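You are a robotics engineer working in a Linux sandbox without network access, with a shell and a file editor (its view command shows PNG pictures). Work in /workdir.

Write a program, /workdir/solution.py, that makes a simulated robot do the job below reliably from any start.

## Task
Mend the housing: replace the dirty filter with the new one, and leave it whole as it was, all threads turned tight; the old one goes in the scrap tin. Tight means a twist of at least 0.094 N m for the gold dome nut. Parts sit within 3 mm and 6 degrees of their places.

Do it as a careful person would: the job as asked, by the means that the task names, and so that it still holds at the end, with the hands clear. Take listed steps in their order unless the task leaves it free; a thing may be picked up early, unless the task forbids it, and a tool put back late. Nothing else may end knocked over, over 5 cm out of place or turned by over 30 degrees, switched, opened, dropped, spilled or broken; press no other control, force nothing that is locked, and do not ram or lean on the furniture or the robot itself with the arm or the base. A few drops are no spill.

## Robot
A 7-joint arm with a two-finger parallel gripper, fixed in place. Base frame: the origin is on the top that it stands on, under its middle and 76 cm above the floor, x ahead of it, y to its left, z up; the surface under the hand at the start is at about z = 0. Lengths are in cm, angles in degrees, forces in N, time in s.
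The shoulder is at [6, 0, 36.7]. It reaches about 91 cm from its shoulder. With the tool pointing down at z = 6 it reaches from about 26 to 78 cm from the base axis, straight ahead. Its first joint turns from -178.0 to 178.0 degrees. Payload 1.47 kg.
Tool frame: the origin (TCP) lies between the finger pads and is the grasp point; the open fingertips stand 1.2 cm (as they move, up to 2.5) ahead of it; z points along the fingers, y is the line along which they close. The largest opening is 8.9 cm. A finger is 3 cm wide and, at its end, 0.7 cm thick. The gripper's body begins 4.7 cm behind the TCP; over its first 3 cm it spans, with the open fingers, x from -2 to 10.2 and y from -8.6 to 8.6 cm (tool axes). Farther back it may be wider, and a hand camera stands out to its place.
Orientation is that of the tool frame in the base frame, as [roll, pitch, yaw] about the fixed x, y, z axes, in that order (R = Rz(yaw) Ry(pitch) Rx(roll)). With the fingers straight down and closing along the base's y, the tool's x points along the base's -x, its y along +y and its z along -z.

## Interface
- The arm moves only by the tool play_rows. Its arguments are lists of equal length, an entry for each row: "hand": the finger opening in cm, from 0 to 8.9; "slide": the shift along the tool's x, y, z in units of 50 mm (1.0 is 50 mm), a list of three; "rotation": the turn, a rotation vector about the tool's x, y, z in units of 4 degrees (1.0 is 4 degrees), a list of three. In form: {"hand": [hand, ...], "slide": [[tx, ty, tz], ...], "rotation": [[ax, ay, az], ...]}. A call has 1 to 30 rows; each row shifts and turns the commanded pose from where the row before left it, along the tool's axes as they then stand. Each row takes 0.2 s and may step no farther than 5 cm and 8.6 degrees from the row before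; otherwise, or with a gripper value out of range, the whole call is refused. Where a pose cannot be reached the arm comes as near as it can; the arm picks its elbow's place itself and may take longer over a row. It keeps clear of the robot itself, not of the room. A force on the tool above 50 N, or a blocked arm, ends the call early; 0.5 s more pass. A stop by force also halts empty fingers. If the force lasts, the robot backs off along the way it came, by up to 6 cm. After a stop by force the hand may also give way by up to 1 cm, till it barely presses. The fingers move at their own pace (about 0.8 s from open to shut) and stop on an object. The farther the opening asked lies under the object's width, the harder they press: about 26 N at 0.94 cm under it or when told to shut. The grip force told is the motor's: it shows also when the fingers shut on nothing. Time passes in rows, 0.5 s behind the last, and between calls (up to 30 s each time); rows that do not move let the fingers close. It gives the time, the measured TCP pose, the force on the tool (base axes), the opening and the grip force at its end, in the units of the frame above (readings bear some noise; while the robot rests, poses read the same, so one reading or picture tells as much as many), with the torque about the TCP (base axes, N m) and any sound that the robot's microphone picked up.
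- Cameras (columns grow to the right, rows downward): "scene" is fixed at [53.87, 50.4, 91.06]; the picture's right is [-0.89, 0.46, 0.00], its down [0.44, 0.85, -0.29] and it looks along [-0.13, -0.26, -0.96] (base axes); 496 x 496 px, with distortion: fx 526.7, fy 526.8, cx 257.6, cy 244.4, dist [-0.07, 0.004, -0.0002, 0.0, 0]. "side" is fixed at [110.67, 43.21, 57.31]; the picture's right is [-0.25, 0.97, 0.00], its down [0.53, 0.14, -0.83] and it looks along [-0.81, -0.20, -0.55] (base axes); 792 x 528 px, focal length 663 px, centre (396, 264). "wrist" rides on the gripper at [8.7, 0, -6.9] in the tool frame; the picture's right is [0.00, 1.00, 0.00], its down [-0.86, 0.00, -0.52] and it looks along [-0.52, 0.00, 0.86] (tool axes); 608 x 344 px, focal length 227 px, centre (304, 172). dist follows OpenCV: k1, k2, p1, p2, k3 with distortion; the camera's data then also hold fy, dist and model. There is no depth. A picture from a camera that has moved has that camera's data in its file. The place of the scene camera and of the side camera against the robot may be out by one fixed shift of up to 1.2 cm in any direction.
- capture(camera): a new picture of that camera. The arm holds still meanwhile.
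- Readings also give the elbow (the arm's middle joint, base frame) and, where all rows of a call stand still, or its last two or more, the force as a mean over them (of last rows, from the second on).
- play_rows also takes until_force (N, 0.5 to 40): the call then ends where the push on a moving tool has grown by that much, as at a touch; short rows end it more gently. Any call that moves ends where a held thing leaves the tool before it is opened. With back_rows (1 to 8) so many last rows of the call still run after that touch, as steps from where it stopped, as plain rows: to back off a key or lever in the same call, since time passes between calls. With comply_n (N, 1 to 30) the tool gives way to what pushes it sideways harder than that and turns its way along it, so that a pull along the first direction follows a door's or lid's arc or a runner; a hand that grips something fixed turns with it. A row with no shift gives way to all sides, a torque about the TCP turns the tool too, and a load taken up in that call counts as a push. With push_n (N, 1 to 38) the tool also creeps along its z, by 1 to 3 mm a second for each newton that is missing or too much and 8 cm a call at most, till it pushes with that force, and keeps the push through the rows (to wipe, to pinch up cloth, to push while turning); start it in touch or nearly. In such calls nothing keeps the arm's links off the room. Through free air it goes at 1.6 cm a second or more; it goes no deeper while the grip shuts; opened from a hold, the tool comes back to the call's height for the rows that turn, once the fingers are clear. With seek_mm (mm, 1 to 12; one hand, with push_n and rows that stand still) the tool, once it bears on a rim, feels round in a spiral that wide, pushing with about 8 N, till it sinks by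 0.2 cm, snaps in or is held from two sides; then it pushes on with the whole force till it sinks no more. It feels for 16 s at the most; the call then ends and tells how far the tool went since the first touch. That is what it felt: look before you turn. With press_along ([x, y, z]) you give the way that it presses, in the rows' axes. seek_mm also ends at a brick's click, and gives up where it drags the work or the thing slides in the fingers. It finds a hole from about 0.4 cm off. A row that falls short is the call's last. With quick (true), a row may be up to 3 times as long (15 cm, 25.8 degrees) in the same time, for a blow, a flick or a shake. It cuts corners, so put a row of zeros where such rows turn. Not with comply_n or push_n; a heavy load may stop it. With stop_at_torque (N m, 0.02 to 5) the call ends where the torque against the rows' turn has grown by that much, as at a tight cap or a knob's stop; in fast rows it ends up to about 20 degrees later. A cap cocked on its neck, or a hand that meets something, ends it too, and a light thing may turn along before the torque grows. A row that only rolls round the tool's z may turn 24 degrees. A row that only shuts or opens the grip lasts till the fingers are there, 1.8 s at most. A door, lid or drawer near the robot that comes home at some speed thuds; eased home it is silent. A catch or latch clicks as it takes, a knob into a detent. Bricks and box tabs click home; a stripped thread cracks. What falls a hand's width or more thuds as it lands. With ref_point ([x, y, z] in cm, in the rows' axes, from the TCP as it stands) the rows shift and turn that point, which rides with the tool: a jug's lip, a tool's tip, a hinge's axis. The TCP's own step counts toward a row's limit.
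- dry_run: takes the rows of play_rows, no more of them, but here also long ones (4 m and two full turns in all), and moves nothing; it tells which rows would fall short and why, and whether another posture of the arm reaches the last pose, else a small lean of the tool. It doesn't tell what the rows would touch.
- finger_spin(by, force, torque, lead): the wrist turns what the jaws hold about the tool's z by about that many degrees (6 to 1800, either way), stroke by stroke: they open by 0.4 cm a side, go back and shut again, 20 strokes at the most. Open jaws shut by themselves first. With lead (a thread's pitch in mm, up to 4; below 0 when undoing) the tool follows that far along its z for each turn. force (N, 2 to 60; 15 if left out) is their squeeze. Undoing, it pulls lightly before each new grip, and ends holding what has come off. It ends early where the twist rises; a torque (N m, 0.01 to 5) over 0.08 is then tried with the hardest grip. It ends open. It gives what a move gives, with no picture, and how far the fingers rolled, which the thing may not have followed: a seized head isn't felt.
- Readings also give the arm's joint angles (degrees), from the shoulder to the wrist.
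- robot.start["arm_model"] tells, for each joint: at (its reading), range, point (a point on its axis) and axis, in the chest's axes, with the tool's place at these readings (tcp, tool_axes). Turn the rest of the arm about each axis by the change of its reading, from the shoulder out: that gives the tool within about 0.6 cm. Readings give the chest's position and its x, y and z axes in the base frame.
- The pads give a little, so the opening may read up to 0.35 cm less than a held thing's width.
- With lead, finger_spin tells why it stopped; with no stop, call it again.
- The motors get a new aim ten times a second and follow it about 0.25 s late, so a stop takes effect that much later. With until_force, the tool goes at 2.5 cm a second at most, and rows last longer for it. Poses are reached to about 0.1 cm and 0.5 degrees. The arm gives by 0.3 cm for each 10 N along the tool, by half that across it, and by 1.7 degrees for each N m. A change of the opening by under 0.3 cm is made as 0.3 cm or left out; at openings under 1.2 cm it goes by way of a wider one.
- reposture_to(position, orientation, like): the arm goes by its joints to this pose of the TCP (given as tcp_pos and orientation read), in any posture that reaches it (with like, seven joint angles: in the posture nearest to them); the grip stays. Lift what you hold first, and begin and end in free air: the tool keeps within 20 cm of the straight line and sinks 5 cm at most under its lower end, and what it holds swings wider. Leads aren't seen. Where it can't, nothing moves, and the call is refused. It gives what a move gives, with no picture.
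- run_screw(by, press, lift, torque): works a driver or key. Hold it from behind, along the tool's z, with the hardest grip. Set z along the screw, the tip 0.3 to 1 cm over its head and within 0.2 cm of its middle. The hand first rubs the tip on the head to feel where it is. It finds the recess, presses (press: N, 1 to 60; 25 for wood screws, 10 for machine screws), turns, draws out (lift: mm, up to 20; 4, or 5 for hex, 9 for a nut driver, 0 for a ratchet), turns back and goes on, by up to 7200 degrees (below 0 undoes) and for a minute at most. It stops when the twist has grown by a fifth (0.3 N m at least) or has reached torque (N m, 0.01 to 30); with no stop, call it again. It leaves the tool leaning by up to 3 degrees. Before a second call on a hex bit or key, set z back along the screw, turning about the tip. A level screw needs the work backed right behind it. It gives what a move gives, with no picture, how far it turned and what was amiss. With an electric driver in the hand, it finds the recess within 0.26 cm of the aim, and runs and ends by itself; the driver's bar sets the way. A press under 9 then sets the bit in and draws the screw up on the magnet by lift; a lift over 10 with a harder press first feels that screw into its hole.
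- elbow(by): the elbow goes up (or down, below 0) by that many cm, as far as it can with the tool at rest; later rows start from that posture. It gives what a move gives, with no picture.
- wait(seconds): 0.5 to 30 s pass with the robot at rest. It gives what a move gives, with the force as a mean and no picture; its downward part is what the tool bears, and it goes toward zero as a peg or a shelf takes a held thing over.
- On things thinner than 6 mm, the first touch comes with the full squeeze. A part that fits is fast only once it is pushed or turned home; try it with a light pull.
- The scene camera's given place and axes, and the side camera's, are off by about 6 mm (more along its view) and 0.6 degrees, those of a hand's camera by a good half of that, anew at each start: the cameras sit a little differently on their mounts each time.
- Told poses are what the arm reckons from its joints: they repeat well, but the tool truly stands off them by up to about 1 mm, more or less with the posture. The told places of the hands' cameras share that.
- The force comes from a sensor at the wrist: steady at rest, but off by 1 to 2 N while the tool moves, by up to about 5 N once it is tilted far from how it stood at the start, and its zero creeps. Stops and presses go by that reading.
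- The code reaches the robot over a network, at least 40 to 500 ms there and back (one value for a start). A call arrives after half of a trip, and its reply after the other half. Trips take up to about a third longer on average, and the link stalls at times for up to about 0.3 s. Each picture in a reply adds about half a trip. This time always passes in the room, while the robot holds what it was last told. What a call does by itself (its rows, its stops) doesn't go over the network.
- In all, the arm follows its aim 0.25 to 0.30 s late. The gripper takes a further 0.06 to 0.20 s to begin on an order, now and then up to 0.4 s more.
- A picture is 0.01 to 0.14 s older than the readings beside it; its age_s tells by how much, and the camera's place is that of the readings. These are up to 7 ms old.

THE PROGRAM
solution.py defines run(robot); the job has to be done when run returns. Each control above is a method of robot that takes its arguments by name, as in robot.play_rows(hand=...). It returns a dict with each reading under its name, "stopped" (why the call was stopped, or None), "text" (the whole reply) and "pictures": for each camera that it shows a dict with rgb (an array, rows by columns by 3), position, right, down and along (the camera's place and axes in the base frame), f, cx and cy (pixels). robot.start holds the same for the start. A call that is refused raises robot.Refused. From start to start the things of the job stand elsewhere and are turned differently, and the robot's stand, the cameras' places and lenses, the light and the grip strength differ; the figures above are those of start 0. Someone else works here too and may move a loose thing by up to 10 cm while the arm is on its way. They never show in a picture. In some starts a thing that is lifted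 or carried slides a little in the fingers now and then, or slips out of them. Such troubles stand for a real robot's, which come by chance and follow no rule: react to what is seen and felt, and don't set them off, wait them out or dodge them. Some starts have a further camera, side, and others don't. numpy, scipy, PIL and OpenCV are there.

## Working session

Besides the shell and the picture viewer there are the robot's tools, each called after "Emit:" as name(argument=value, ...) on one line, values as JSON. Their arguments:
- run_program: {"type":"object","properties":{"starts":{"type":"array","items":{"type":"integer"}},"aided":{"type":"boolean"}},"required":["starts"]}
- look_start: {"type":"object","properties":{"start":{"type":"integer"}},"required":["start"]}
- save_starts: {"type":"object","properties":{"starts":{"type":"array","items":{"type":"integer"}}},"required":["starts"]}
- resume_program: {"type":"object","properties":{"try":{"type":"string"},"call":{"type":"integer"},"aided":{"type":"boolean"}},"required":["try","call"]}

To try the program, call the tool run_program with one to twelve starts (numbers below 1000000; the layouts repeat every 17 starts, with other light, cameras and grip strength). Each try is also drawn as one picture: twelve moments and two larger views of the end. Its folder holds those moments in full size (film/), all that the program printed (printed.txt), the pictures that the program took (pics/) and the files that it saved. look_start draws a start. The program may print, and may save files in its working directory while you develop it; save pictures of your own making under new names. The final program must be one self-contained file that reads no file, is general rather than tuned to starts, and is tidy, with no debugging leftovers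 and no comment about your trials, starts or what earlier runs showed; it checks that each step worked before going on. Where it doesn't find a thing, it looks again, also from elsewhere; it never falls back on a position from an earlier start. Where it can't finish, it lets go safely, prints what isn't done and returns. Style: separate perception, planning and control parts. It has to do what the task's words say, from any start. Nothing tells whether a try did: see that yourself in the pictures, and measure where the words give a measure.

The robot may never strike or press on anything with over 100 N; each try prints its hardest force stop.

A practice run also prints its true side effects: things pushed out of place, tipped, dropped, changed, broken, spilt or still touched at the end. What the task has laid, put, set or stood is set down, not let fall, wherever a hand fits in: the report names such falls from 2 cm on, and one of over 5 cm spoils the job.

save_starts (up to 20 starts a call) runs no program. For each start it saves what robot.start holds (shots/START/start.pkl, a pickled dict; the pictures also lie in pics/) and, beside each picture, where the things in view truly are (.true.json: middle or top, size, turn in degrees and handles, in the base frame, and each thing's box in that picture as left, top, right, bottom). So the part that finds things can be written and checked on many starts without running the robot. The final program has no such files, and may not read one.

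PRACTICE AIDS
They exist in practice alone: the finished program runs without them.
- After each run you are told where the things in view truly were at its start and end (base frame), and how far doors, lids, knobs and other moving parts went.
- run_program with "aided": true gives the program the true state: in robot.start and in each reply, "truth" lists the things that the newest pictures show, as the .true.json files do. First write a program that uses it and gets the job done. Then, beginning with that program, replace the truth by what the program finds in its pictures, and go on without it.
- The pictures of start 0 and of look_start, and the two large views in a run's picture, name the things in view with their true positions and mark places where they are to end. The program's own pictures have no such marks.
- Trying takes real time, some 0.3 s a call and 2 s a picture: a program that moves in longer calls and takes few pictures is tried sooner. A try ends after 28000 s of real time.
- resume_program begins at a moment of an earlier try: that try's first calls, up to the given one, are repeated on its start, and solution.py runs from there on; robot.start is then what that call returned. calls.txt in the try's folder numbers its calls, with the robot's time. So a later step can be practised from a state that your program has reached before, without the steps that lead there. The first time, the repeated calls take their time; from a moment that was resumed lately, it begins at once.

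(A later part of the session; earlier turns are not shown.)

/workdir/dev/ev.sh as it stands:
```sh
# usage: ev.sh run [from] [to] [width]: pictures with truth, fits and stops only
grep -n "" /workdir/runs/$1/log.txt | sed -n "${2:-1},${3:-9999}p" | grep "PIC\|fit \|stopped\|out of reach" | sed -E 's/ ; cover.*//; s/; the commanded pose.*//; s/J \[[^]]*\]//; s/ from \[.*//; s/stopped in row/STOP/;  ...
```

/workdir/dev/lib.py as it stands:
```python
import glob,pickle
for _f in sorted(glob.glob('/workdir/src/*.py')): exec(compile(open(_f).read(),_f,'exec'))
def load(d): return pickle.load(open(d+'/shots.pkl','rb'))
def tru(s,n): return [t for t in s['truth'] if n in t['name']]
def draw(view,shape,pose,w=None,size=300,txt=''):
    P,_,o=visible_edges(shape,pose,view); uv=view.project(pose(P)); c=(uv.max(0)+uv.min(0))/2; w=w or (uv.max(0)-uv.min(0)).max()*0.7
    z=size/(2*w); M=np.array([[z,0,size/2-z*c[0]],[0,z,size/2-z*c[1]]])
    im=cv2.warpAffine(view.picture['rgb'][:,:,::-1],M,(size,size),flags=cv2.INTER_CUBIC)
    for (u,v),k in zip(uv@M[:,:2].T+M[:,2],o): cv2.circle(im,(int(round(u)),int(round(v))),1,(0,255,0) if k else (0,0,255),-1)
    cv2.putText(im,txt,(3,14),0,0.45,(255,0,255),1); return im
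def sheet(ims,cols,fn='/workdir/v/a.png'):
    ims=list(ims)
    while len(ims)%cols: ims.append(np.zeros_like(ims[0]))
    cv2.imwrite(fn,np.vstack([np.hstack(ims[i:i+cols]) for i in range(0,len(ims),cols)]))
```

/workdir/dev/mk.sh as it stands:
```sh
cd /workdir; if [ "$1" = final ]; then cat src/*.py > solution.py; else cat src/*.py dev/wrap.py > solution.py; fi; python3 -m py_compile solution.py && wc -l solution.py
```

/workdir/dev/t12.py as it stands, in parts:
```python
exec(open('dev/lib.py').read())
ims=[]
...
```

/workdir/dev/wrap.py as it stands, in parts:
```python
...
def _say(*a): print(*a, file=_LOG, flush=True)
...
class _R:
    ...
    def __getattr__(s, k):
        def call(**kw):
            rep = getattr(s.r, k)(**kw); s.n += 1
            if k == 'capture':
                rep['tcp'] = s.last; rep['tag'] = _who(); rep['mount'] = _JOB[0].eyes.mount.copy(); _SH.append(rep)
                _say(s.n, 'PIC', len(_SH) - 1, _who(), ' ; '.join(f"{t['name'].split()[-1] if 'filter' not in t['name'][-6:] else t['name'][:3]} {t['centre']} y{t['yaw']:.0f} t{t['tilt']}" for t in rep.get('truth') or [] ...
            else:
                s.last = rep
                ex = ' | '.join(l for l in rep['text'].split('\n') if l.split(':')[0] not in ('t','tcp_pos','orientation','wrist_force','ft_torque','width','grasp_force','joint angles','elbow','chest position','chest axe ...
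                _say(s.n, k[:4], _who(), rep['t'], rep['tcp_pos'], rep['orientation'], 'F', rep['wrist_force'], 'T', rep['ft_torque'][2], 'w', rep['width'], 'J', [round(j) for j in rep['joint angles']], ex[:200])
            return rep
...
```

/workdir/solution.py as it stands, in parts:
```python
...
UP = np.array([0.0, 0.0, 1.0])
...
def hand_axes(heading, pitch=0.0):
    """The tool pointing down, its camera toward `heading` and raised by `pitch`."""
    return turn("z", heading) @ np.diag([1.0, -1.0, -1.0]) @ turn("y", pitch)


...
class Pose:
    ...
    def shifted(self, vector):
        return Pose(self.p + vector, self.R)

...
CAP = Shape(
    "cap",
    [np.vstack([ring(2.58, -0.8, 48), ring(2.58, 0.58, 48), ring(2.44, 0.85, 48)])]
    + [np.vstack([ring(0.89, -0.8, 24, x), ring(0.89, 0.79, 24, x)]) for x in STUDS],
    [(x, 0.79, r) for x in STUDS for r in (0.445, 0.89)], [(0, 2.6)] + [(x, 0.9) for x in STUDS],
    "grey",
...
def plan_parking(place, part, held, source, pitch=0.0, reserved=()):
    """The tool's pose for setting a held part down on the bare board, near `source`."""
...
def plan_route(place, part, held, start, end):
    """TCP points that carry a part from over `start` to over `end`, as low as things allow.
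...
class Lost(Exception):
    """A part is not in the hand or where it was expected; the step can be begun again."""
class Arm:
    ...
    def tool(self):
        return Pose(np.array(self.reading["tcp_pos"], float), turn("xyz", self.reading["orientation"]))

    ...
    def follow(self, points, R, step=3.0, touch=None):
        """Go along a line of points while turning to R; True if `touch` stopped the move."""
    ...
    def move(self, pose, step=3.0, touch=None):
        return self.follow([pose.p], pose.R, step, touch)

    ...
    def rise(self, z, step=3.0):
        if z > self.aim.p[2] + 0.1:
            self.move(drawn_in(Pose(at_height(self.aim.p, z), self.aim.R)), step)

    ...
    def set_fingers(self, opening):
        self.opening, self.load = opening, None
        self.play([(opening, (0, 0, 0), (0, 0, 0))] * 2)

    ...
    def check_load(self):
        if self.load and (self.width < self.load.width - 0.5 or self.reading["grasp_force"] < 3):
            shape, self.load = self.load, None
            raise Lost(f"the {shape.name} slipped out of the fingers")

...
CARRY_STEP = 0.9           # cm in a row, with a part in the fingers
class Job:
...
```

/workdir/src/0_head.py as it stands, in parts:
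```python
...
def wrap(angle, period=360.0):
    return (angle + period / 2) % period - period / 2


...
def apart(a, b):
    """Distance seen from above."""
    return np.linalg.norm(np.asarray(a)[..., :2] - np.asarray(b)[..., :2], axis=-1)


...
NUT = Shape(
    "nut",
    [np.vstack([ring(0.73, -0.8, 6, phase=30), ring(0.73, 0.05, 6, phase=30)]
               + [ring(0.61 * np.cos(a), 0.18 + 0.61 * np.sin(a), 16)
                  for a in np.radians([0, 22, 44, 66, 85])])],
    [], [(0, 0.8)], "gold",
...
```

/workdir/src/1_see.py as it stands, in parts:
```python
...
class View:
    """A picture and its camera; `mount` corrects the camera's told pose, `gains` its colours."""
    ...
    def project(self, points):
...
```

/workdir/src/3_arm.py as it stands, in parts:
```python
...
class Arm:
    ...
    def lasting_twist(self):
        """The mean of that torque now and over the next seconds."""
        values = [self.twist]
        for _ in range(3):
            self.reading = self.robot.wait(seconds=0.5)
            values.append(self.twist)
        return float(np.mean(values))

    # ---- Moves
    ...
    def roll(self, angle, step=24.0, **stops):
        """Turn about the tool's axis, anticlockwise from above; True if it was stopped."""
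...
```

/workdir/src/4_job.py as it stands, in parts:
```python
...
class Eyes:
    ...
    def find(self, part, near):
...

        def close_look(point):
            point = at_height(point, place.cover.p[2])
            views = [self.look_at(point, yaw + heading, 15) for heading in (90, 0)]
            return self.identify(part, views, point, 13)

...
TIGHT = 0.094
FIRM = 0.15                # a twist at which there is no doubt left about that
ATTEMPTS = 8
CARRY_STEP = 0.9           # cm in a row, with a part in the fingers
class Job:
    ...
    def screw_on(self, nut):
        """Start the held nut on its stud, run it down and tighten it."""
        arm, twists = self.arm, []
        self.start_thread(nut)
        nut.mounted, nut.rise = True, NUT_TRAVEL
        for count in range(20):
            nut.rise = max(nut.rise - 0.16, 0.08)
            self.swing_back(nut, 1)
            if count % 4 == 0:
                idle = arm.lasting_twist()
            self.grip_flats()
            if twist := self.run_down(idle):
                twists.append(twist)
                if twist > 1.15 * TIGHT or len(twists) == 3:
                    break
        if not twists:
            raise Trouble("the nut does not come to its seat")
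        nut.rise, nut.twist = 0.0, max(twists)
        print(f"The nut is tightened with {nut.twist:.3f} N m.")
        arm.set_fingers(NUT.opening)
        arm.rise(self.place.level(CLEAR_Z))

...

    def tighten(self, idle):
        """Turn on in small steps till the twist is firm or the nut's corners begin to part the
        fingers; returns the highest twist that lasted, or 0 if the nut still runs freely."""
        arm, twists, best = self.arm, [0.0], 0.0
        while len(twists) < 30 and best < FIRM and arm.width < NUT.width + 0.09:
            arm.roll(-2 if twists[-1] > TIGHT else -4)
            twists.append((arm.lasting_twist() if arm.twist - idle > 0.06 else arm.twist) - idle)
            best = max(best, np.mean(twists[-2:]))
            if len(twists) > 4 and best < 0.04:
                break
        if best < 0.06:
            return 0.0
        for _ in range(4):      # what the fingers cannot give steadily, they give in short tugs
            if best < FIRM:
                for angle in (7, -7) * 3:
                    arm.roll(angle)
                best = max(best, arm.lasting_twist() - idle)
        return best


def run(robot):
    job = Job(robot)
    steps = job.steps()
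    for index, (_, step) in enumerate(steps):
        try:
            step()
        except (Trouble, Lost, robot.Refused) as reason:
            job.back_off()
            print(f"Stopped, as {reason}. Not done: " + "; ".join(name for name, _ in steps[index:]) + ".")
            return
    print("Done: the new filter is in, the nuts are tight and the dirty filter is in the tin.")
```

```bash
cd /workdir && cat > dev/tq.py <<'E'
import sys,re
L=open(f'/workdir/runs/{sys.argv[1]}/log.txt').read().split('\n')
out=''
for l in L:
    m=re.match(r'(\d+) (\w+) (\S+) \S+ \[(.*?)\] \[.*?, .*?, (.*?)\] F \[(.*?)\] T (\S+) w (\S+)',l)
    if not m or not re.search('screw_on|tighten|run_down',m[3]) or 'start_thread' in m[3]: continue
    if m[2]=='wait': out+=f' {float(m[7])*100:.0f}'
    elif 'tighten' in m[3]: out+=f' |{float(m[5]):.0f} w{m[8][1:]}: {float(m[7])*100:.0f}'
    elif 'run_down' in m[3]: out+=f"\nrun {m[5]} z{m[4].split()[-1]} T{float(m[7])*100:.0f} w{m[8]}{' STOP' if 'stopped' in l else ''}"
    elif 'grip' in m[3]: out+=f' grip w{m[8]} T{float(m[7])*100:.0f}'
print(out)
E
python3 dev/tq.py 025_start120 | grep -v "w1.4[49] STOP$"; grep -m1 -o "grasp_force.*" runs/025_start120/calls.txt; echo; python3 dev/tq.py 025_start114 | grep STOP;  echo; python3 dev/tq.py 025_start116 | grep STOP
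```

```text
 -1 -1 -1 grip w1.27 T0
run -94.6 z10.66 T-2 w1.27 grip w1.27 T-1
run -94.4 z10.49 T-1 w1.32 grip w1.27 T-1
run -94.9 z10.27 T0 w1.27 grip w1.27 T-1
run -95.0 z10.17 T1 w1.27 -1 -1 -2 grip w1.32 T-1
run -94.7 z10.21 T-3 w1.27 grip w1.27 T-2
run -94.4 z10.14 T-1 w1.32 grip w1.32 T-1
run -94.2 z10.18 T-1 w1.32 grip w1.32 T0
run -94.7 z10.19 T-3 w1.32 -1 -1 -2 grip w1.27 T-2
run 144.0 z10.25 T-4 w1.27 STOP |140 w.27: 3 |136 w.32: 6 2 1 1 |132 w.32: 13 3 2 4 |128 w.32: 13 4 5 1 |124 w.32: 17 6 7 6 |123 w.37: 13 12 7 8 |121 w.37: 18 10 9 10 |118 w.37: 18 6 8 5 |116 w.39: 16 8 7 4 |114 w.39: 17 7 4 6 |112 w.39: 13 4 7 6 |108 w.44: 10 5 4 3 |115 w.39: 6 |108 w.44: 10 |115 w.39: 2 |108 w.44: 12 |115 w.39: 1 |108 w.44: 14 8 8 7 |115 w.39: 7 |108 w.44: 16 |115 w.39: 3 |108 w.44: 13 |115 w.39: 3 |108 w.44: 12 7 3 8 |115 w.37: 4 |108 w.44: 14 |115 w.37: 2 |108 w.44: 16 |115 w.37: 7 |108 w.44: 16 9 6 8 |115 w.37: 5 |108 w.44: 17 |115 w.37: 5 |108 w.44: 12 |115 w.37: 3 |108 w.44: 12 5 7 8 -1 -2 -2 grip w1.27 T-1
run -90.2 z10.67 T-2 w1.27 grip w1.32 T-1
run -90.1 z10.47 T-1 w1.32 grip w1.32 T-2
run -90.2 z10.3 T-1 w1.32 grip w1.27 T-2
run -90.2 z10.19 T-1 w1.27 -1 -1 -2 grip w1.27 T-1
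run -90.3 z10.18 T-1 w1.32 grip w1.27 T-4
run -90.1 z10.2 T-3 w1.27 grip w1.27 T-3
run -90.1 z10.19 T-2 w1.32 grip w1.27 T-3
run -89.2 z10.16 T-6 w1.27 STOP |-93 w.32: 2 |-97 w.32: 4 |-101 w.32: 7 2 2 1 |-105 w.32: 15 6 4 3 |-109 w.32: 20 7 4 10 |-111 w.32: 11 7 6 5 |-115 w.37: 16 8 3 5 |-119 w.39: 15 5 6 3 |-123 w.44: 13 2 3 2 |-116 w.37: 3 |-123 w.44: 10 |-116 w.37: 1 |-123 w.44: 15 |-116 w.37: 6 |-123 w.44: 14 8 5 8 |-116 w.37: 2 |-123 w.44: 10 |-116 w.37: 4 |-123 w.44: 13 |-116 w.37: 2 |-123 w.44: 13 5 3 4 |-116 w.37: 4 |-123 w.44: 13 |-116 w.37: 5 |-123 w.39: 12 |-116 w.37: 8 |-123 w.39: 13 9 2 3 |-116 w.37: 10 |-123 w.39: 17 |-116 w.37: 6 |-123 w.39: 15 |-116 w.37: 6 |-123 w.39: 16 9 2 9 -3 -3 -2 grip w1.39 T3
run 176.8 z10.28 T6 w1.39 STOP |173 w.44: 10 6 7 6
run 126.1 z10.22 T-4 w1.32 STOP |123 w.37: 14 8 12 8 |121 w.37: 16 13 9 12 |118 w.37: 14 14 11 6 |117 w.39: 14 10 4 7 |115 w.39: 14 11 7 11 |112 w.44: 15 6 5 10 |119 w.37: 3 |112 w.44: 14 |119 w.37: 7 |112 w.44: 14 |120 w.37: 5 |112 w.44: 12 2 7 5 |119 w.37: 4 |113 w.39: 17 |119 w.37: 9 |112 w.39: 15 |119 w.37: 6 |112 w.39: 16 8 5 8 |120 w.37: 8 |113 w.39: 17 |119 w.37: 5 |112 w.39: 11 |119 w.37: 6 |112 w.39: 12 10 10 4 |119 w.37: 9 |113 w.39: 16 |119 w.37: 5 |112 w.39: 16 |119 w.37: 5 |113 w.39: 14 7 9 6

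run -88.2 z10.09 T-3 w1.33 STOP |-92 w.33: 6 |-96 w.33: 3 |-100 w.33: 6 |-104 w.33: 8 7 5 4 |-108 w.33: 20 9 9 8 |-110 w.33: 17 10 9 7 |-112 w.33: 15 11 8 8 |-114 w.36: 22 8 8 7 |-116 w.36: 22 14 7 11 |-118 w.36: 13 6 8 7 |-122 w.39: 18 6 8 8 |-124 w.45: 14 9 10 11 |-117 w.36: 8 |-124 w.45: 17 |-117 w.36: 11 |-124 w.45: 15 |-117 w.36: 7 |-124 w.45: 18 8 8 6 |-117 w.36: 9 |-124 w.39: 15 |-117 w.36: 8 |-124 w.39: 17 |-117 w.36: 7 |-124 w.39: 14 11 9 12 |-117 w.36: 11 |-124 w.39: 14 |-117 w.36: 7 |-124 w.39: 19 |-117 w.36: 7 |-124 w.39: 16 4 4 10 |-117 w.33: 13 |-124 w.39: 11 |-117 w.33: 7 |-124 w.39: 20 |-117 w.33: 7 |-124 w.39: 20 10 10 6 -1 -1 -1 grip w1.28 T0
run -82.3 z10.15 T-1 w1.28 STOP |-86 w.28: 5 |-90 w.33: 7 4 3 3 |-94 w.33: 11 7 5 5 |-98 w.33: 18 9 10 11 |-100 w.33: 16 9 11 10 |-102 w.33: 17 8 9 9 |-104 w.33: 22 11 10 8 |-106 w.36: 18 11 11 13 |-108 w.36: 21 13 15 9 |-110 w.36: 16 8 8 10 |-112 w.39: 20 13 11 15 |-114 w.39: 19 9 8 10 |-116 w.39: 16 9 11 9 |-118 w.45: 19 9 9 6 |-111 w.36: 9 |-118 w.45: 19 |-111 w.36: 11 |-118 w.45: 18 |-111 w.36: 11 |-118 w.45: 15 7 9 8 |-111 w.36: 9 |-118 w.45: 13 |-111 w.36: 8 |-118 w.39: 12 |-111 w.36: 12 |-118 w.39: 16 7 11 6 |-111 w.36: 14 |-118 w.39: 14 |-111 w.36: 11 |-118 w.39: 16 |-111 w.36: 11 |-118 w.39: 20 13 7 13 |-111 w.33: 8 |-118 w.39: 18 |-111 w.33: 9 |-118 w.39: 16 |-111 w.33: 11 |-118 w.39: 6 12 10 13

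run -93.3 z10.18 T-3 w1.32 STOP |-97 w.32: 6 |-101 w.32: 7 3 3 3 |-105 w.32: 11 4 4 5 |-109 w.32: 17 9 7 6 |-113 w.32: 18 12 6 10 |-115 w.32: 16 9 12 7 |-117 w.32: 23 16 13 10 |-118 w.36: 26 20 16 14 1 1 1 grip w1.28 T2
run -85.6 z10.16 T0 w1.28 STOP |-89 w.32: 6 |-93 w.32: 7 |-97 w.32: 11 1 8 3 |-101 w.32: 17 7 8 6 |-105 w.32: 19 12 9 11 |-107 w.32: 16 14 9 12 |-109 w.32: 16 16 11 17 |-111 w.32: 26 19 15 18
```

```bash
cd /workdir && python3 - <<'E'
def sub(fn,a,b):
    s=open(fn).read(); assert s.count(a)==1,(fn,a,s.count(a)); open(fn,'w').write(s.replace(a,b))
H,S,P,A,J=['src/'+f for f in ('0_head.py','1_see.py','2_plan.py','3_arm.py','4_job.py')]
sub(A,'''        """The mean of that torque now and over the next seconds."""
        values = [self.twist]
        for _ in range(3):
            self.reading = self.robot.wait(seconds=0.5)
            values.append(self.twist)
        return float(np.mean(values))
''','''        """The mean of that torque now and after a short rest."""
        now = self.twist
        self.reading = self.robot.wait(seconds=0.5)
        return (now + self.twist) / 2
''')
s=open(J).read()
a=s.index("    def tighten(self, idle):"); b=s.index("def run(robot):")
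s=s[:a]+'''    def tighten(self, idle):
        """Turn on in small steps till the twist is firm or the nut's corners begin to part the
        fingers; returns the highest twist that lasted, or 0 if the nut still runs freely."""
        arm, twists, best = self.arm, [0.0, 0.0], 0.0
        for count in range(30):
            arm.roll(-2 if twists[-1] > TIGHT else -4)
            twists.append(arm.lasting_twist() - idle)
            best = max(best, np.mean(twists[-3:]))
            if best > FIRM or arm.width > NUT.width + 0.095 or (count > 3 and best < 0.04):
                break
        if best < 0.06:
            return 0.0
        for _ in range(3):      # what the fingers cannot give steadily, they give in short tugs
            if best < AMPLE:
                tugs = []
                for _ in range(3):
                    arm.roll(7)
                    arm.roll(-7)
                    tugs.append(arm.lasting_twist() - idle)
                best = max(best, np.mean(tugs))
        return best


'''+s[b:]
open(J,'w').write(s)
sub(J,"""FIRM = 0.15                # a twist at which there is no doubt left about that
""","""AMPLE = 0.13               # a twist that leaves room for the sensor's noise
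FIRM = 0.17                # the twist at which the turning ends
""")
sub(J,"if twist > 1.15 * TIGHT or len(twists) == 3:","if twist > 1.1 * TIGHT or len(twists) == 3:")
sub('dev/wrap.py',"'w', rep['width'], 'J'","'w', rep['width'], f\"g{rep['grasp_force']:.0f}\", 'J'")
E
sh dev/mk.sh; sed -n 1,140p src/4_job.py | grep -n "def \|^class" ; sh dev/ev.sh 025_start120 240 400 | grep -v "fit nut\| 0\.[01][0-9]* \[" | sed -E 's/nut \[[^;]*; //g' | cut -c1-130 | head -40
```

```text
1555 solution.py
16:class Eyes:
19:    def __init__(self, robot, arm, place):
23:    def look(self):
26:    def station(self, x, y, z, heading, pitch):
29:    def look_at(self, point, heading, height):
38:    def survey(self):
63:    def find_cover(self):
84:    def feel_cap_top(self):
100:    def update_cover(self):
109:    def look_for(self, name, finder, views):
119:    def check_bench(self):
244:205 PIC 13 nsfer>check_bench>look new [28.2, 21.6, 3.2] y-158 t0 ; cap [41.1, 18.8, 6.6] y-179 t0 ; nut [32.1, 25.0, 2.0] y-61
248:   fit new filter 1 0.57 [28.2  21.58  3.2 ] y 2.4 t 0.0
252:209 PIC 14 take>update_cover>look new [28.2, 21.6, 3.2] y-158 t0 ; cap [41.1, 18.8, 6.6] y-179 t0 ; nut [32.1, 25.0, 2.0] y-61
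262:218 play own>move_z>move>follow 402.9 [29.27, 14.71, 3.58] [59.2] F [-0.2, -0.3, 0.8] T -0.02 w 5.21  STOP 11
268:224 PIC 15 nsfer>check_bench>look new [28.2, 21.6, 3.2] y-158 t0 ; cap [29.3, 14.8, 2.0] y-121 t0 ; dir [41.1, 18.8, 5.0]
272:   fit cap 1 0.49 [29.35 14.8   2.  ] y 59.8 t 0.0
273:   fit new filter 1 0.58 [28.19 21.61  3.2 ] y 2.4 t 0.0
277:228 PIC 16 take>update_cover>look new [28.2, 21.6, 3.2] y-158 t0 ; cap [29.3, 14.8, 2.0] y-121 t0 ; dir [41.1, 18.8, 5.0]
286:236 PIC 17 rd>transfer>scrap>look new [28.2, 21.6, 3.2] y-158 t0 ; cap [29.3, 14.8, 2.0] y-121 t0 ; dir [63.8, 24.1, 6.8]
289:239 play own>move_z>move>follow 445.3 [63.9, 24.19, 6.87] [1.0] F [0.2, -0.3, 0.9] T 0.0 w 3.79  STOP 16
293:243 PIC 18 rd>transfer>scrap>look new [28.2, 21.6, 3.2] y-158 t0 ; cap [29.3, 14.8, 2.0] y-121 t0 ; dir [63.9, 24.1, 3.6]
294:   fit dirty filter 1 0.63 [63.88 24.13  3.6 ] y 1.0 t 0.0
297:246 PIC 19 nsfer>check_bench>look new [28.2, 21.6, 3.2] y-158 t0 ; cap [29.3, 14.8, 2.0] y-121 t0 ; dir [63.9, 24.1, 3.6]
301:   fit cap 1 0.49 [29.35 14.81  2.  ] y 59.7 t 0.0
302:   fit dirty filter 1 0.72 [63.73 24.15  3.6 ] y 1.0 t 0.0
303:   fit new filter 1 0.57 [28.21 21.6   3.2 ] y 2.4 t 0.0
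308:251 PIC 20 fit>transfer>take>look new [23.4, 17.3, 3.2] y-158 t0 ; cap [29.3, 14.8, 2.0] y-121 t0 ; nut [32.1, 25.0, 2.0] y-61
309:   fit new filter 1 -0.0 [28.49 21.81  3.2 ] y 2.4 t 0.0
314:256 PIC 21 cover>check_bench>look new [23.3, 17.2, 3.2] y-158 t0 ; cap [29.3, 14.8, 2.0] y-121 t0 ; dir [63.9, 24.1, 3.6]
318:   fit cap 1 0.48 [29.36 14.75  2.  ] y 60.3 t 0.0
319:   fit dirty filter 1 0.72 [63.78 24.13  3.6 ] y 1.0 t 0.0
323:260 PIC 22 lose_look>look_at>look new [23.3, 17.2, 3.2] y-158 t0 ; cap [29.3, 14.8, 2.0] y-121 t0 ; nut [32.1, 25.0, 2.0] y-61
325:262 PIC 23 lose_look>look_at>look new [23.3, 17.2, 3.2] y-158 t0 ; cap [29.3, 14.8, 2.0] y-121 t0 ; nut [32.1, 25.0, 2.0] y-61
326:   fit new filter 2 0.58 [23.28 17.14  3.2 ] y -4.9 t 3.4
327:   fit new filter 2 0.57 [23.26 17.18  3.2 ] y -7.5 t 0.0
328:   fit new filter 2 0.4 [23.36 17.17  3.33] y -96.8 t 77.5
329:   fit new filter 2 0.36 [23.28 17.01  3.1 ] y -124.0 t 90.0
330:   fit new filter 2 0.4 [23.38 17.22  3.31] y -102.3 t 106.4
331:   fit new filter 2 0.27 [23.32 16.98  3.1 ] y 45.7 t 90.0
332:   fit new filter 2 0.39 [23.12 17.02  2.95] y 152.9 t 78.6
333:   fit new filter 2 0.36 [23.12 17.11  3.1 ] y -164.7 t 90.0
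334:   fit new filter 2 0.41 [23.32 17.24  3.38] y 178.0 t 77.3
335:   fit new filter 2 0.36 [23.13 17.11  3.1 ] y -164.5 t 90.0
336:   fit new filter 2 0.58 [23.28 17.14  3.2 ] y -4.9 t 3.4
337:   fit new filter 2 0.57 [23.26 17.18  3.2 ] y -7.5 t 0.0
338:   fit new filter 2 0.31 [23.35 17.18  3.27] y 179.5 t 104.1
339:   fit new filter 2 0.26 [23.16 17.13  3.1 ] y 22.4 t 90.0
340:   fit new filter 2 0.25 [22.74 16.89  3.12] y -9.5 t 93.0
341:   fit new filter 2 0.24 [22.71 16.92  3.1 ] y 140.9 t 90.0
344:265 PIC 24 nsfer>check_bench>look new [23.3, 17.2, 3.2] y-158 t0 ; cap [29.3, 14.8, 2.0] y-121 t0 ; dir [63.9, 24.1, 3.6]
```

```bash
cd /workdir && cat > dev/inj.py <<'E'

# ---- development fault injection ----
_carry0 = Job.carry; _INJ = {'seen': set()}
def _carry(self, part, tool):
    arm, place = self.arm, self.place
    if 'rng' not in _INJ: _INJ['rng'] = np.random.default_rng(int(arm.robot.start['pictures']['wrist']['rgb'].sum()))
    rng = _INJ['rng']; names = [f.function for f in _in.stack(0)]
    step = next(n for n in names if n in ('remove', 'discard', 'fit', 'fasten'))
    key = (id(part), step)
    if key in _INJ['seen'] or 'recover' in names or 'stand_up' in names: return _carry0(self, part, tool)
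    _INJ['seen'].add(key); u = rng.random()
    if u > P_DROP: return _carry0(self, part, tool)
    if part.shape is not CAP and rng.random() < P_LAY:
        t = plan_parking(place, part, self.held, place.cover([rng.uniform(-18, 5), rng.uniform(-8, 8), 0]), 62)
        _carry0(self, part, t.shifted(2.5 * UP)); arm.move(t.shifted(0.6 * UP), 0.9); print('INJ lay', step, part.shape.name, t.p.round(1))
        arm.set_fingers(part.shape.opening); arm.move(arm.aim @ Pose(-4 * UP)); arm.move(Pose(arm.aim.p + 3 * UP, hand_axes(arm.heading)))
    else:
        route = plan_route(place, part, self.held, arm.aim.p, tool.p)
        arm.rise(route[0, 2], CARRY_STEP); route[-1, 2] = max(route[-1, 2], tool.p[2] + 0.5)
        w = 0.3 + np.maximum(route[:, 2] - route[:, 2].min(), 0) / 3
        k = rng.choice(len(route), p=w / w.sum()) + 1
        arm.follow(route[:k], arm.aim.R, CARRY_STEP); print('INJ drop', step, part.shape.name, route[k - 1].round(1))
        arm.set_fingers(part.shape.opening)
    _say('INJ', step, part.shape.name)
    arm.set_fingers(max(0, part.shape.width - 1.3)); arm.load = part.shape; arm.check_load()
    raise Lost('injected')
Job.carry = _carry
E
cat > dev/mk.sh <<'E'
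cd /workdir
if [ "$1" = final ]; then cat src/*.py > solution.py
elif [ "$1" = inj ]; then cat src/*.py dev/wrap.py dev/inj.py > solution.py; echo "P_DROP, P_LAY = $2, $3" >> solution.py
else cat src/*.py dev/wrap.py > solution.py; fi
python3 -m py_compile solution.py && wc -l solution.py
E
sh dev/mk.sh inj 0.55 0.3
```

```text
1583 solution.py
```

Emit:
run_program(starts=[115,120,137,138,140,141,143,144,147,149], aided=true)

```text
start 115: the program ran to its end; ended at 435 s after 233 calls; force stops 1, the hardest at 50 N; side effects: none; picture: runs/026_start115/film.png
truly, at the start (base frame, cm): new filter middle [30.3, 12.0, 3.2], turned -94.0 degrees; filter housing cap middle [41.2, 19.0, 6.6], turned 180.0 degrees; gold dome nut middle [44.8, 19.0, 8.2], turned 180.0 degrees; gold dome nut middle [37.6, 19.0, 8.2], turned 180.0 degrees; scrap top [64.3, 24.0, 1.6], turned 180.0 degrees; engine side cover middle [47.4, 19.0, 4.9], turned 180.0 degrees; filter parts board middle [44.0, 20.0, 0.7], turned 180.0 degrees; scrap tin middle [64.3, 24.0, 2.7], turned 180.0 degrees
truly, at the end (base frame, cm): new filter middle [30.4, 12.0, 3.2], turned -94.0 degrees; filter housing cap middle [41.2, 19.1, 6.6], turned -180.0 degrees; gold dome nut middle [44.8, 20.7, 3.7], turned -175.0 degrees; gold dome nut middle [36.3, 27.9, 2.0], turned -60.0 degrees; scrap top [64.4, 24.0, 1.6], turned 180.0 degrees; engine side cover middle [47.4, 19.0, 4.9], turned 180.0 degrees; filter parts board middle [44.1, 20.0, 0.7], turned 180.0 degrees; filter leaflet middle [44.2, -3.6, 13.3], turned -179.0 degrees; scrap tin middle [64.4, 24.0, 2.7], turned 180.0 degrees
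INJ drop remove nut [44.7 20.2 11.7]
Beginning again, as the nut slipped out of the fingers.
Beginning again, as the arm fell short (stopped in row 2: the force on the tool passed its limit at 50 N (the readings are from after the stop); the commanded pose is now the measured one).
Beginning again, as the arm fell short (out of reach).
Stopped, as the arm fell short (out of reach). Not done: take off the second nut; take off the cap; put the dirty filter in the tin; put in the new filter; put on the cap; screw on the second nut; screw on the first nut; see that the housing is whole and tight.

start 120: the program ran to its end; ended at 797 s after 374 calls; force stops 0; side effects: none; picture: runs/026_start120/film.png
truly, at the start (base frame, cm): new filter middle [28.2, 21.6, 3.2], turned -158.0 degrees; filter housing cap middle [41.2, 19.0, 6.6], turned 180.0 degrees; gold dome nut middle [44.8, 19.0, 8.2], turned 180.0 degrees; gold dome nut middle [37.6, 19.0, 8.2], turned 180.0 degrees; scrap top [64.3, 24.0, 1.6], turned 180.0 degrees; engine side cover middle [47.4, 19.0, 4.9], turned 180.0 degrees; filter leaflet middle [44.0, -4.0, 13.3], turned 180.0 degrees; filter parts board middle [44.0, 20.0, 0.7], turned 180.0 degrees; scrap tin middle [64.3, 24.0, 2.7], turned 180.0 degrees
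truly, at the end (base frame, cm): new filter middle [28.2, 21.6, 3.2], turned -158.0 degrees; filter housing cap middle [37.9, 13.7, 3.2], turned 173.0 degrees; gold dome nut middle [42.5, 27.7, 2.0], turned -29.0 degrees; gold dome nut middle [32.2, 25.1, 2.0], turned 60.0 degrees; dirty filter middle [41.1, 19.0, 5.0], turned -180.0 degrees; scrap top [64.3, 24.0, 1.6], turned 180.0 degrees; filter leaflet middle [44.0, -4.0, 13.3], turned 180.0 degrees; engine side cover middle [47.3, 19.0, 4.9], turned -180.0 degrees; filter parts board middle [44.0, 20.0, 0.7], turned 180.0 degrees; scrap tin middle [64.3, 24.0, 2.7], turned 180.0 degrees
INJ drop remove cap [37.8 14.1 11.4]
Beginning again, as the cap slipped out of the fingers.
Beginning again, as the fingers met something over the cap.
Beginning again, as the fingers met something over the cap.
Beginning again, as the fingers met something over the cap.
Beginning again, as the fingers met something over the cap.
Beginning again, as the fingers met something over the cap.
Beginning again, as the fingers met something over the cap.
Beginning again, as the fingers met something over the cap.
Stopped, as the cap is not in its place after 8 attempts. Not done: take off the cap; put the dirty filter in the tin; put in the new filter; put on the cap; screw on the second nut; screw on the first nut; see that the housing is whole and tight.

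start 137: the program ran to its end; ended at 1101 s after 553 calls; force stops 0; side effects: none; picture: runs/026_start137/film.png
truly, at the start (base frame, cm): new filter middle [28.2, 21.6, 3.2], turned -158.0 degrees; filter housing cap middle [41.2, 19.0, 6.6], turned 180.0 degrees; gold dome nut middle [44.8, 19.0, 8.2], turned 180.0 degrees; gold dome nut middle [37.6, 19.0, 8.2], turned 180.0 degrees; scrap top [64.3, 24.0, 1.6], turned 180.0 degrees; filter parts board middle [44.0, 20.0, 0.7], turned 180.0 degrees; engine side cover middle [47.4, 19.0, 4.9], turned 180.0 degrees; filter leaflet middle [44.0, -4.0, 13.3], turned 180.0 degrees
truly, at the end (base frame, cm): new filter middle [41.0, 19.1, 5.0], turned -62.0 degrees; filter housing cap middle [40.9, 13.9, 3.6], turned -174.0 degrees; gold dome nut middle [43.0, 28.9, 1.9], turned 163.0 degrees; gold dome nut middle [32.1, 25.2, 2.0], turned -60.0 degrees; dirty filter middle [63.9, 24.1, 3.6], turned -115.0 degrees; scrap top [64.3, 24.0, 1.6], turned 180.0 degrees; engine side cover middle [47.2, 19.0, 4.9], turned 180.0 degrees; filter parts board middle [44.0, 20.0, 0.7], turned 180.0 degrees; filter leaflet middle [44.0, -4.2, 13.3], turned -180.0 degrees; scrap tin middle [64.3, 24.0, 2.7], turned 180.0 degrees
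INJ drop remove nut [44.4 20.4 11.7]
Beginning again, as the nut slipped out of the fingers.
INJ drop discard dirty filter [60.7 15.1  7.5]
Beginning again, as the dirty filter slipped out of the fingers.
INJ lay fit new filter [25.7 22.7  5.4]
Beginning again, as the new filter slipped out of the fingers.
INJ drop fit cap [37.7 14.1 11.5]
Beginning again, as the cap slipped out of the fingers.
Beginning again, as the fingers met something over the cap.
Beginning again, as the fingers met something over the cap.
Beginning again, as the fingers met something over the cap.
Beginning again, as the fingers met something over the cap.
Beginning again, as the fingers met something over the cap.
Beginning again, as the fingers met something over the cap.
Beginning again, as the fingers met something over the cap.
Stopped, as the cap is not in its place after 8 attempts. Not done: put on the cap; screw on the second nut; screw on the first nut; see that the housing is whole and tight.

start 138: the program ran to its end; ended at 916 s after 483 calls; force stops 0; side effects: none; picture: runs/026_start138/film.png
truly, at the start (base frame, cm): new filter middle [30.3, 24.8, 3.2], turned -52.0 degrees; filter housing cap middle [41.2, 19.0, 6.6], turned 180.0 degrees; gold dome nut middle [44.8, 19.0, 8.2], turned 180.0 degrees; gold dome nut middle [37.6, 19.0, 8.2], turned 180.0 degrees; scrap top [64.3, 24.0, 1.6], turned 180.0 degrees; filter parts board middle [44.0, 20.0, 0.7], turned 180.0 degrees; engine side cover middle [47.4, 19.0, 4.9], turned 180.0 degrees
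truly, at the end (base frame, cm): new filter middle [39.8, 17.4, 5.0], turned -95.0 degrees; filter housing cap middle [29.8, 17.5, 2.0], turned 31.0 degrees; gold dome nut middle [42.6, 27.7, 2.0], turned 90.0 degrees; gold dome nut middle [36.1, 27.8, 2.0], turned 60.0 degrees; dirty filter middle [64.0, 24.1, 3.6], turned -180.0 degrees; scrap top [64.3, 24.0, 1.6], turned 180.0 degrees; engine side cover middle [46.0, 17.9, 4.9], turned -175.0 degrees; filter parts board middle [44.0, 20.0, 0.7], turned 180.0 degrees; filter leaflet middle [44.7, -4.2, 13.3], turned -180.0 degrees; scrap tin middle [64.3, 24.0, 2.7], turned 180.0 degrees
truly, parts that move: main bearing ring turns from 0 (shut) to 360 (open) degrees: 0 at the start, 0 to 0 on the way, 0 at the end
INJ drop fit new filter [34.  15.8  9. ]
Beginning again, as injected.
INJ drop fit cap [39.2 17.  11.4]
Beginning again, as the cap slipped out of the fingers.
Beginning again, as the fingers met something over the cap.
Beginning again, as the fingers met something over the cap.
Beginning again, as the fingers met something over the cap.
Beginning again, as the cap does not go home.
Beginning again, as the cap does not go home.
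Beginning again, as the arm fell short (out of reach).
Beginning again, as the cap does not go home.
Stopped, as the cap is not in its place after 8 attempts. Not done: put on the cap; screw on the second nut; screw on the first nut; see that the housing is whole and tight.

start 140: the program ran to its end; ended at 457 s after 268 calls; force stops 0; side effects: none; picture: runs/026_start140/film.png
truly, at the start (base frame, cm): new filter middle [33.0, 25.4, 3.2], turned -91.0 degrees; filter housing cap middle [41.2, 19.0, 6.6], turned 180.0 degrees; gold dome nut middle [44.8, 19.0, 8.2], turned 180.0 degrees; gold dome nut middle [37.6, 19.0, 8.2], turned 180.0 degrees; scrap top [64.3, 24.0, 1.6], turned 180.0 degrees; filter leaflet middle [44.0, -4.0, 13.3], turned 180.0 degrees; main bearing ring middle [47.6, -28.2, 12.6], turned to 0.0 degrees (shut 0.0, open 360.0); crankshaft middle [47.6, -28.2, 12.3], turned 180.0 degrees; connecting rod middle [43.9, -29.1, 9.1], turned to 0.0 degrees (shut 0.0, open 360.0); engine side cover middle [47.4, 19.0, 4.9], turned 180.0 degrees; flywheel rotor middle [47.6, -28.2, 2.6], turned 180.0 degrees; filter parts board middle [44.0, 20.0, 0.7], turned 180.0 degrees; cylinder head middle [64.3, -26.7, 4.6], turned 177.0 degrees
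truly, at the end (base frame, cm): new filter middle [33.0, 25.4, 3.2], turned -91.0 degrees; filter housing cap middle [41.1, 19.1, 6.6], turned 180.0 degrees; gold dome nut middle [44.7, 19.0, 8.2], turned 180.0 degrees; gold dome nut middle [38.1, 25.1, 2.2], turned -167.0 degrees; scrap top [64.3, 24.0, 1.6], turned 180.0 degrees; engine side cover middle [47.3, 19.0, 4.9], turned 180.0 degrees; filter parts board middle [44.0, 20.0, 0.7], turned 180.0 degrees; filter leaflet middle [44.0, -4.0, 13.3], turned 180.0 degrees; scrap tin middle [64.3, 24.0, 2.7], turned 180.0 degrees
truly, parts that move: main bearing ring turns from 0 (shut) to 360 (open) degrees: 0 at the start, 0 to 0 on the way, 0 at the end; connecting rod turns from 0 (shut) to 360 (open) degrees: 0 at the start, 0 to 0 on the way, 0 at the end
INJ drop remove nut [38.1 25.   7.2]
Beginning again, as the nut slipped out of the fingers.
Beginning again, as the fingers met something over the nut.
Beginning again, as the fingers met something over the nut.
Beginning again, as the fingers met something over the nut.
Beginning again, as the fingers met something over the nut.
Beginning again, as the fingers met something over the nut.
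Beginning again, as the fingers met something over the nut.
Beginning again, as the fingers met something over the nut.
Stopped, as the nut is not in its place after 8 attempts. Not done: take off the first nut; take off the second nut; take off the cap; put the dirty filter in the tin; put in the new filter; put on the cap; screw on the second nut; screw on the first nut; see that the housing is whole and tight.

start 141: the program ran to its end; ended at 866 s after 484 calls; force stops 0; side effects: none; picture: runs/026_start141/film.png
truly, at the start (base frame, cm): new filter middle [31.2, 11.2, 3.2], turned 100.0 degrees; filter housing cap middle [41.2, 19.0, 6.6], turned 180.0 degrees; gold dome nut middle [44.8, 19.0, 8.2], turned 180.0 degrees; gold dome nut middle [37.6, 19.0, 8.2], turned 180.0 degrees; scrap top [64.3, 24.0, 1.6], turned 180.0 degrees; filter leaflet middle [44.0, -4.0, 13.3], turned 180.0 degrees; engine side cover middle [47.4, 19.0, 4.9], turned 180.0 degrees; filter parts board middle [44.0, 20.0, 0.7], turned 180.0 degrees; scrap tin middle [64.3, 24.0, 2.7], turned 180.0 degrees
truly, at the end (base frame, cm): new filter middle [41.5, 19.0, 7.1], turned 110.0 degrees; filter housing cap middle [30.8, 18.6, 2.0], turned -150.0 degrees; gold dome nut middle [44.2, 28.3, 1.9], turned -165.0 degrees; gold dome nut middle [33.5, 25.2, 2.0], turned 0.0 degrees; dirty filter middle [64.0, 24.0, 3.6], turned -180.0 degrees; scrap top [64.3, 24.0, 1.6], turned 180.0 degrees; filter parts board middle [44.0, 20.0, 0.7], turned 180.0 degrees; engine side cover middle [47.3, 18.9, 4.9], turned -180.0 degrees; filter leaflet middle [44.0, -4.0, 13.3], turned 180.0 degrees; scrap tin middle [64.3, 24.0, 2.7], turned 180.0 degrees
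truly, parts that move: main bearing ring turns from 0 (shut) to 360 (open) degrees: 0 at the start, 0 to 0 on the way, 0 at the end
INJ lay remove nut [43.5 29.4  3. ]
Beginning again, as the nut slipped out of the fingers.
INJ drop remove cap [38.8 18.  11.5]
Beginning again, as the cap slipped out of the fingers.
INJ drop fit new filter [40.7 18.1 11.8]
Beginning again, as the new filter slipped out of the fingers.
INJ drop fit cap [29.1 14.8  4.9]
Beginning again, as the cap slipped out of the fingers.
Beginning again, as the cap has shifted in the fingers.
Beginning again, as the cap has shifted in the fingers.
Beginning again, as the cap has shifted in the fingers.
Beginning again, as the cap has shifted in the fingers.
Beginning again, as the cap has shifted in the fingers.
Beginning again, as the cap has shifted in the fingers.
Beginning again, as the cap has shifted in the fingers.
Stopped, as the cap is not in its place after 8 attempts. Not done: put on the cap; screw on the second nut; screw on the first nut; see that the housing is whole and tight.

start 143: the program ran to its end; ended at 508 s after 260 calls; force stops 0; side effects: none; picture: runs/026_start143/film.png
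truly, at the start (base frame, cm): new filter middle [32.4, 10.4, 3.2], turned -13.0 degrees; filter housing cap middle [41.2, 19.0, 6.6], turned 180.0 degrees; gold dome nut middle [44.8, 19.0, 8.2], turned 180.0 degrees; gold dome nut middle [37.6, 19.0, 8.2], turned 180.0 degrees; scrap top [64.3, 24.0, 1.6], turned 180.0 degrees; main bearing ring middle [47.6, -28.2, 12.6], turned to 0.0 degrees (shut 0.0, open 360.0); filter leaflet middle [40.6, -3.7, 13.3], turned 179.0 degrees; crankshaft middle [47.6, -28.2, 12.3], turned 180.0 degrees; connecting rod middle [43.9, -29.1, 9.1], turned to 0.0 degrees (shut 0.0, open 360.0); flywheel rotor middle [47.6, -28.2, 2.6], turned 180.0 degrees; cylinder head middle [64.3, -26.7, 4.6], turned 177.0 degrees; clutch bolt middle [41.4, -38.1, 4.4], turned -170.0 degrees; clutch bolt middle [37.8, -38.7, 4.4], turned -170.0 degrees; worn clutch spring middle [41.4, -38.1, 2.9], turned -170.0 degrees; lifter bearing ring middle [39.9, -40.2, 4.7], turned to 0.0 degrees (shut 0.0, open 360.0); clutch lifter plate middle [39.8, -40.2, 4.7], turned -170.0 degrees
truly, at the end (base frame, cm): new filter middle [32.5, 10.4, 3.2], turned -13.0 degrees; filter housing cap middle [41.2, 18.8, 6.6], turned -179.0 degrees; gold dome nut middle [44.8, 18.9, 8.2], turned -179.0 degrees; gold dome nut middle [35.3, 17.5, 2.2], turned 75.0 degrees; scrap top [64.4, 24.0, 1.6], turned 180.0 degrees; engine side cover middle [47.4, 18.9, 4.9], turned -179.0 degrees; filter parts board middle [44.1, 20.0, 0.7], turned 180.0 degrees; filter leaflet middle [40.6, -3.7, 13.3], turned 179.0 degrees; scrap tin middle [64.4, 24.0, 2.7], turned 180.0 degrees
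truly, parts that move: main bearing ring turns from 0 (shut) to 360 (open) degrees: 0 at the start, 0 to 0 on the way, 0 at the end; connecting rod turns from 0 (shut) to 360 (open) degrees: 0 at the start, 0 to 0 on the way, 0 at the end; lifter bearing ring turns from 0 (shut) to 360 (open) degrees: 0 at the start, 0 to 0 on the way, 0 at the end
INJ drop remove nut [35.2 17.6 11.4]
Beginning again, as the nut slipped out of the fingers.
Beginning again, as the nut is not where it was.
Beginning again, as the nut is not where it was.
Beginning again, as the nut is not where it was.
Beginning again, as the nut is not where it was.
Beginning again, as the nut is not where it was.
Beginning again, as the nut is not where it was.
Beginning again, as the nut is not where it was.
Stopped, as the nut is not in its place after 8 attempts. Not done: take off the first nut; take off the second nut; take off the cap; put the dirty filter in the tin; put in the new filter; put on the cap; screw on the second nut; screw on the first nut; see that the housing is whole and tight.

start 144: the program ran to its end; ended at 853 s after 468 calls; force stops 0; side effects: none; picture: runs/026_start144/film.png
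truly, at the start (base frame, cm): new filter middle [24.6, 20.3, 3.2], turned 134.0 degrees; filter housing cap middle [41.2, 19.0, 6.6], turned 180.0 degrees; gold dome nut middle [44.8, 19.0, 8.2], turned -180.0 degrees; gold dome nut middle [37.6, 19.0, 8.2], turned -180.0 degrees; scrap top [64.3, 24.0, 1.6], turned 180.0 degrees
truly, at the end (base frame, cm): new filter middle [41.1, 19.1, 5.0], turned 79.0 degrees; filter housing cap middle [36.6, 14.5, 3.1], turned 177.0 degrees; gold dome nut middle [51.9, 27.8, 2.0], turned 0.0 degrees; gold dome nut middle [30.1, 28.3, 2.0], turned 55.0 degrees; dirty filter middle [64.1, 24.0, 3.6], turned -180.0 degrees; scrap top [64.3, 24.0, 1.6], turned 180.0 degrees; filter leaflet middle [44.0, -4.0, 13.3], turned -180.0 degrees; engine side cover middle [47.3, 19.0, 4.9], turned -180.0 degrees; filter parts board middle [44.0, 20.0, 0.7], turned 180.0 degrees; scrap tin middle [64.3, 24.0, 2.7], turned 180.0 degrees
truly, parts that move: main bearing ring turns from 0 (shut) to 360 (open) degrees: 0 at the start, 0 to 0 on the way, 0 at the end
INJ drop remove nut [35.3 21.  10.5]
Beginning again, as the nut slipped out of the fingers.
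Beginning again, as the nut is not where it was.
INJ drop fit cap [36.7 14.7 11.4]
Beginning again, as the cap slipped out of the fingers.
Beginning again, as the fingers met something over the cap.
Beginning again, as the fingers met something over the cap.
Beginning again, as the fingers met something over the cap.
Beginning again, as the fingers met something over the cap.
Beginning again, as the fingers met something over the cap.
Beginning again, as the fingers met something over the cap.
Beginning again, as the fingers met something over the cap.
Stopped, as the cap is not in its place after 8 attempts. Not done: put on the cap; screw on the second nut; screw on the first nut; see that the housing is whole and tight.

start 147: the program ran to its end; ended at 878 s after 426 calls; force stops 0; side effects: none; picture: runs/026_start147/film.png
truly, at the start (base frame, cm): new filter middle [29.3, 24.4, 3.2], turned 106.0 degrees; filter housing cap middle [41.2, 19.0, 6.6], turned 180.0 degrees; gold dome nut middle [44.8, 19.0, 8.2], turned -180.0 degrees; gold dome nut middle [37.6, 19.0, 8.2], turned -180.0 degrees; scrap top [64.3, 24.0, 1.6], turned 180.0 degrees; engine side cover middle [47.4, 19.0, 4.9], turned -180.0 degrees; filter leaflet middle [46.0, -3.2, 13.3], turned -180.0 degrees; filter parts board middle [44.0, 20.0, 0.7], turned 180.0 degrees; scrap tin middle [64.3, 24.0, 2.7], turned 180.0 degrees
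truly, at the end (base frame, cm): new filter middle [39.4, 6.7, 1.9], turned -89.0 degrees; filter housing cap middle [29.8, 14.7, 2.0], turned -150.0 degrees; gold dome nut middle [42.9, 27.8, 2.0], turned 90.0 degrees; gold dome nut middle [33.8, 21.2, 2.0], turned 60.0 degrees; dirty filter middle [63.3, 21.0, 3.6], turned -180.0 degrees; scrap top [64.4, 24.0, 1.6], turned -180.0 degrees; filter leaflet middle [46.1, -4.8, 13.3], turned -178.0 degrees; engine side cover middle [47.7, 18.9, 4.9], turned -180.0 degrees; filter parts board middle [44.1, 20.0, 0.7], turned -180.0 degrees; main bearing ring middle [47.6, -28.2, 12.6], turned to -0.0 degrees (shut 0.0, open 360.0); scrap tin middle [64.4, 24.0, 2.7], turned -180.0 degrees; crankshaft middle [47.6, -28.2, 12.3], turned -180.0 degrees
truly, parts that move: main bearing ring turns from 0 (shut) to 360 (open) degrees: 0 at the start, 0 to 0 on the way, -0 at the end
INJ drop discard dirty filter [63.6 21.  10.3]
Beginning again, as the dirty filter slipped out of the fingers.
INJ drop fit new filter [39.6 14.6 12. ]
Beginning again, as the new filter slipped out of the fingers.
Beginning again, as the fingers met something over the new filter.
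Beginning again, as the fingers met something over the new filter.
Beginning again, as the fingers met something over the new filter.
Beginning again, as the fingers met something over the new filter.
Beginning again, as the fingers met something over the new filter.
Beginning again, as the fingers met something over the new filter.
Beginning again, as the fingers met something over the new filter.
Stopped, as the new filter is not in its place after 8 attempts. Not done: put in the new filter; put on the cap; screw on the second nut; screw on the first nut; see that the housing is whole and tight.

start 149: the program ran to its end; ended at 1269 s after 594 calls; force stops 0; side effects: of case was pushed out of place; picture: runs/026_start149/film.png
truly, at the start (base frame, cm): new filter middle [30.3, 12.0, 3.2], turned -94.0 degrees; filter housing cap middle [41.2, 19.0, 6.6], turned 180.0 degrees; gold dome nut middle [44.8, 19.0, 8.2], turned 180.0 degrees; gold dome nut middle [37.6, 19.0, 8.2], turned 180.0 degrees; scrap top [64.3, 24.0, 1.6], turned 180.0 degrees; main bearing ring middle [47.6, -28.2, 12.6], turned to 0.0 degrees (shut 0.0, open 360.0); filter leaflet middle [44.2, -3.6, 13.3], turned -179.0 degrees; crankshaft middle [47.6, -28.2, 12.3], turned 180.0 degrees; connecting rod middle [43.9, -29.1, 9.1], turned to 0.0 degrees (shut 0.0, open 360.0); lower bearing ring middle [47.6, -28.2, 5.6], turned to 0.0 degrees (shut 0.0, open 360.0); flywheel rotor middle [47.6, -28.2, 2.6], turned 180.0 degrees; cylinder head middle [64.3, -26.7, 4.6], turned 177.0 degrees; clutch bolt middle [41.4, -38.1, 4.4], turned -170.0 degrees; clutch bolt middle [37.8, -38.7, 4.4], turned -170.0 degrees; worn clutch spring middle [41.4, -38.1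, 2.9], turned -170.0 degrees; lifter bearing ring middle [39.9, -40.2, 4.7], turned to 0.0 degrees (shut 0.0, open 360.0)
truly, at the end (base frame, cm): new filter middle [37.2, 12.0, 5.0], turned -139.0 degrees; filter housing cap middle [28.5, 23.9, 2.0], turned 62.0 degrees; gold dome nut middle [30.5, 17.4, 1.9], turned -150.0 degrees; gold dome nut middle [33.6, 27.6, 2.0], turned -29.0 degrees; dirty filter middle [63.8, 23.8, 3.6], turned -179.0 degrees; scrap top [64.4, 23.9, 1.6], turned -180.0 degrees; engine side cover middle [43.1, 13.9, 4.9], turned -161.0 degrees; filter parts board middle [44.0, 19.9, 0.7], turned -180.0 degrees; filter leaflet middle [44.2, -3.6, 13.3], turned -179.0 degrees; scrap tin middle [64.4, 23.9, 2.7], turned -180.0 degrees
truly, parts that move: main bearing ring turns from 0 (shut) to 360 (open) degrees: 0 at the start, 0 to 0 on the way, 0 at the end; connecting rod turns from 0 (shut) to 360 (open) degrees: 0 at the start, 0 to 0 on the way, 0 at the end; lower bearing ring turns from 0 (shut) to 360 (open) degrees: 0 at the start, 0 to 0 on the way, 0 at the end; lifter bearing ring turns from 0 (shut) to 360 (open) degrees: 0 at the start, 0 to 0 on the way, 0 at the end
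INJ lay remove nut [30.1 18.8  3. ]
Beginning again, as the nut slipped out of the fingers.
INJ drop remove cap [36.8 17.3 11.4]
Beginning again, as the cap slipped out of the fingers.
INJ drop fit new filter [40.4 17.  11.8]
Beginning again, as injected.
Beginning again, as the arm fell short (out of reach).
Beginning again, as the cover is not where it was.
Beginning again, as the cap does not go home.
Beginning again, as the arm fell short (out of reach).
Beginning again, as the cap does not go home.
Beginning again, as the cap does not go home.
Beginning again, as the cap does not go home.
Beginning again, as the cap does not go home.
Stopped, as the cap is not in its place after 8 attempts. Not done: put on the cap; screw on the second nut; screw on the first nut; see that the housing is whole and tight.
```

```bash
cd /workdir && cat > dev/t13.py <<'E'
exec(open('dev/lib.py').read())
ims=[]
for st,nm,near in ((115,'nut',(44.8,20.7)),(140,'nut',(38.1,25.1)),(143,'nut',(35.3,17.5)),(120,'cap',None),(137,'cap',None),(144,'cap',None),(138,'cap',None),(141,'new',None),(147,'new',None)):
    S=load(f'runs/026_start{st}')
    idx=[i for i,s in enumerate(S) if 'close_look' in s['tag']]
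    i={138:idx[5],141:idx[-3]}.get(st,idx[-1]) if len(idx)>5 else idx[-1]
    s=S[i]; v=View(s['pictures']['wrist'],s['mount'])
    T=tru(s,nm); t=min(T,key=lambda t:apart(np.array(t['centre']),np.array(near))) if near else T[0]
    c=v.project(np.array(t['centre'],float)); z=2.6; M=np.array([[z,0,200-z*c[0]],[0,z,150-z*c[1]]])
    im=cv2.warpAffine(s['pictures']['wrist']['rgb'][:,:,::-1],M,(400,300),flags=cv2.INTER_CUBIC)
    cv2.putText(im,f"{st} {t['centre']} t{t['tilt']}",(3,14),0,.5,(0,255,0),1); ims.append(im)
sheet(ims,3)
E
python3 dev/t13.py
```

```text
(no output)
```

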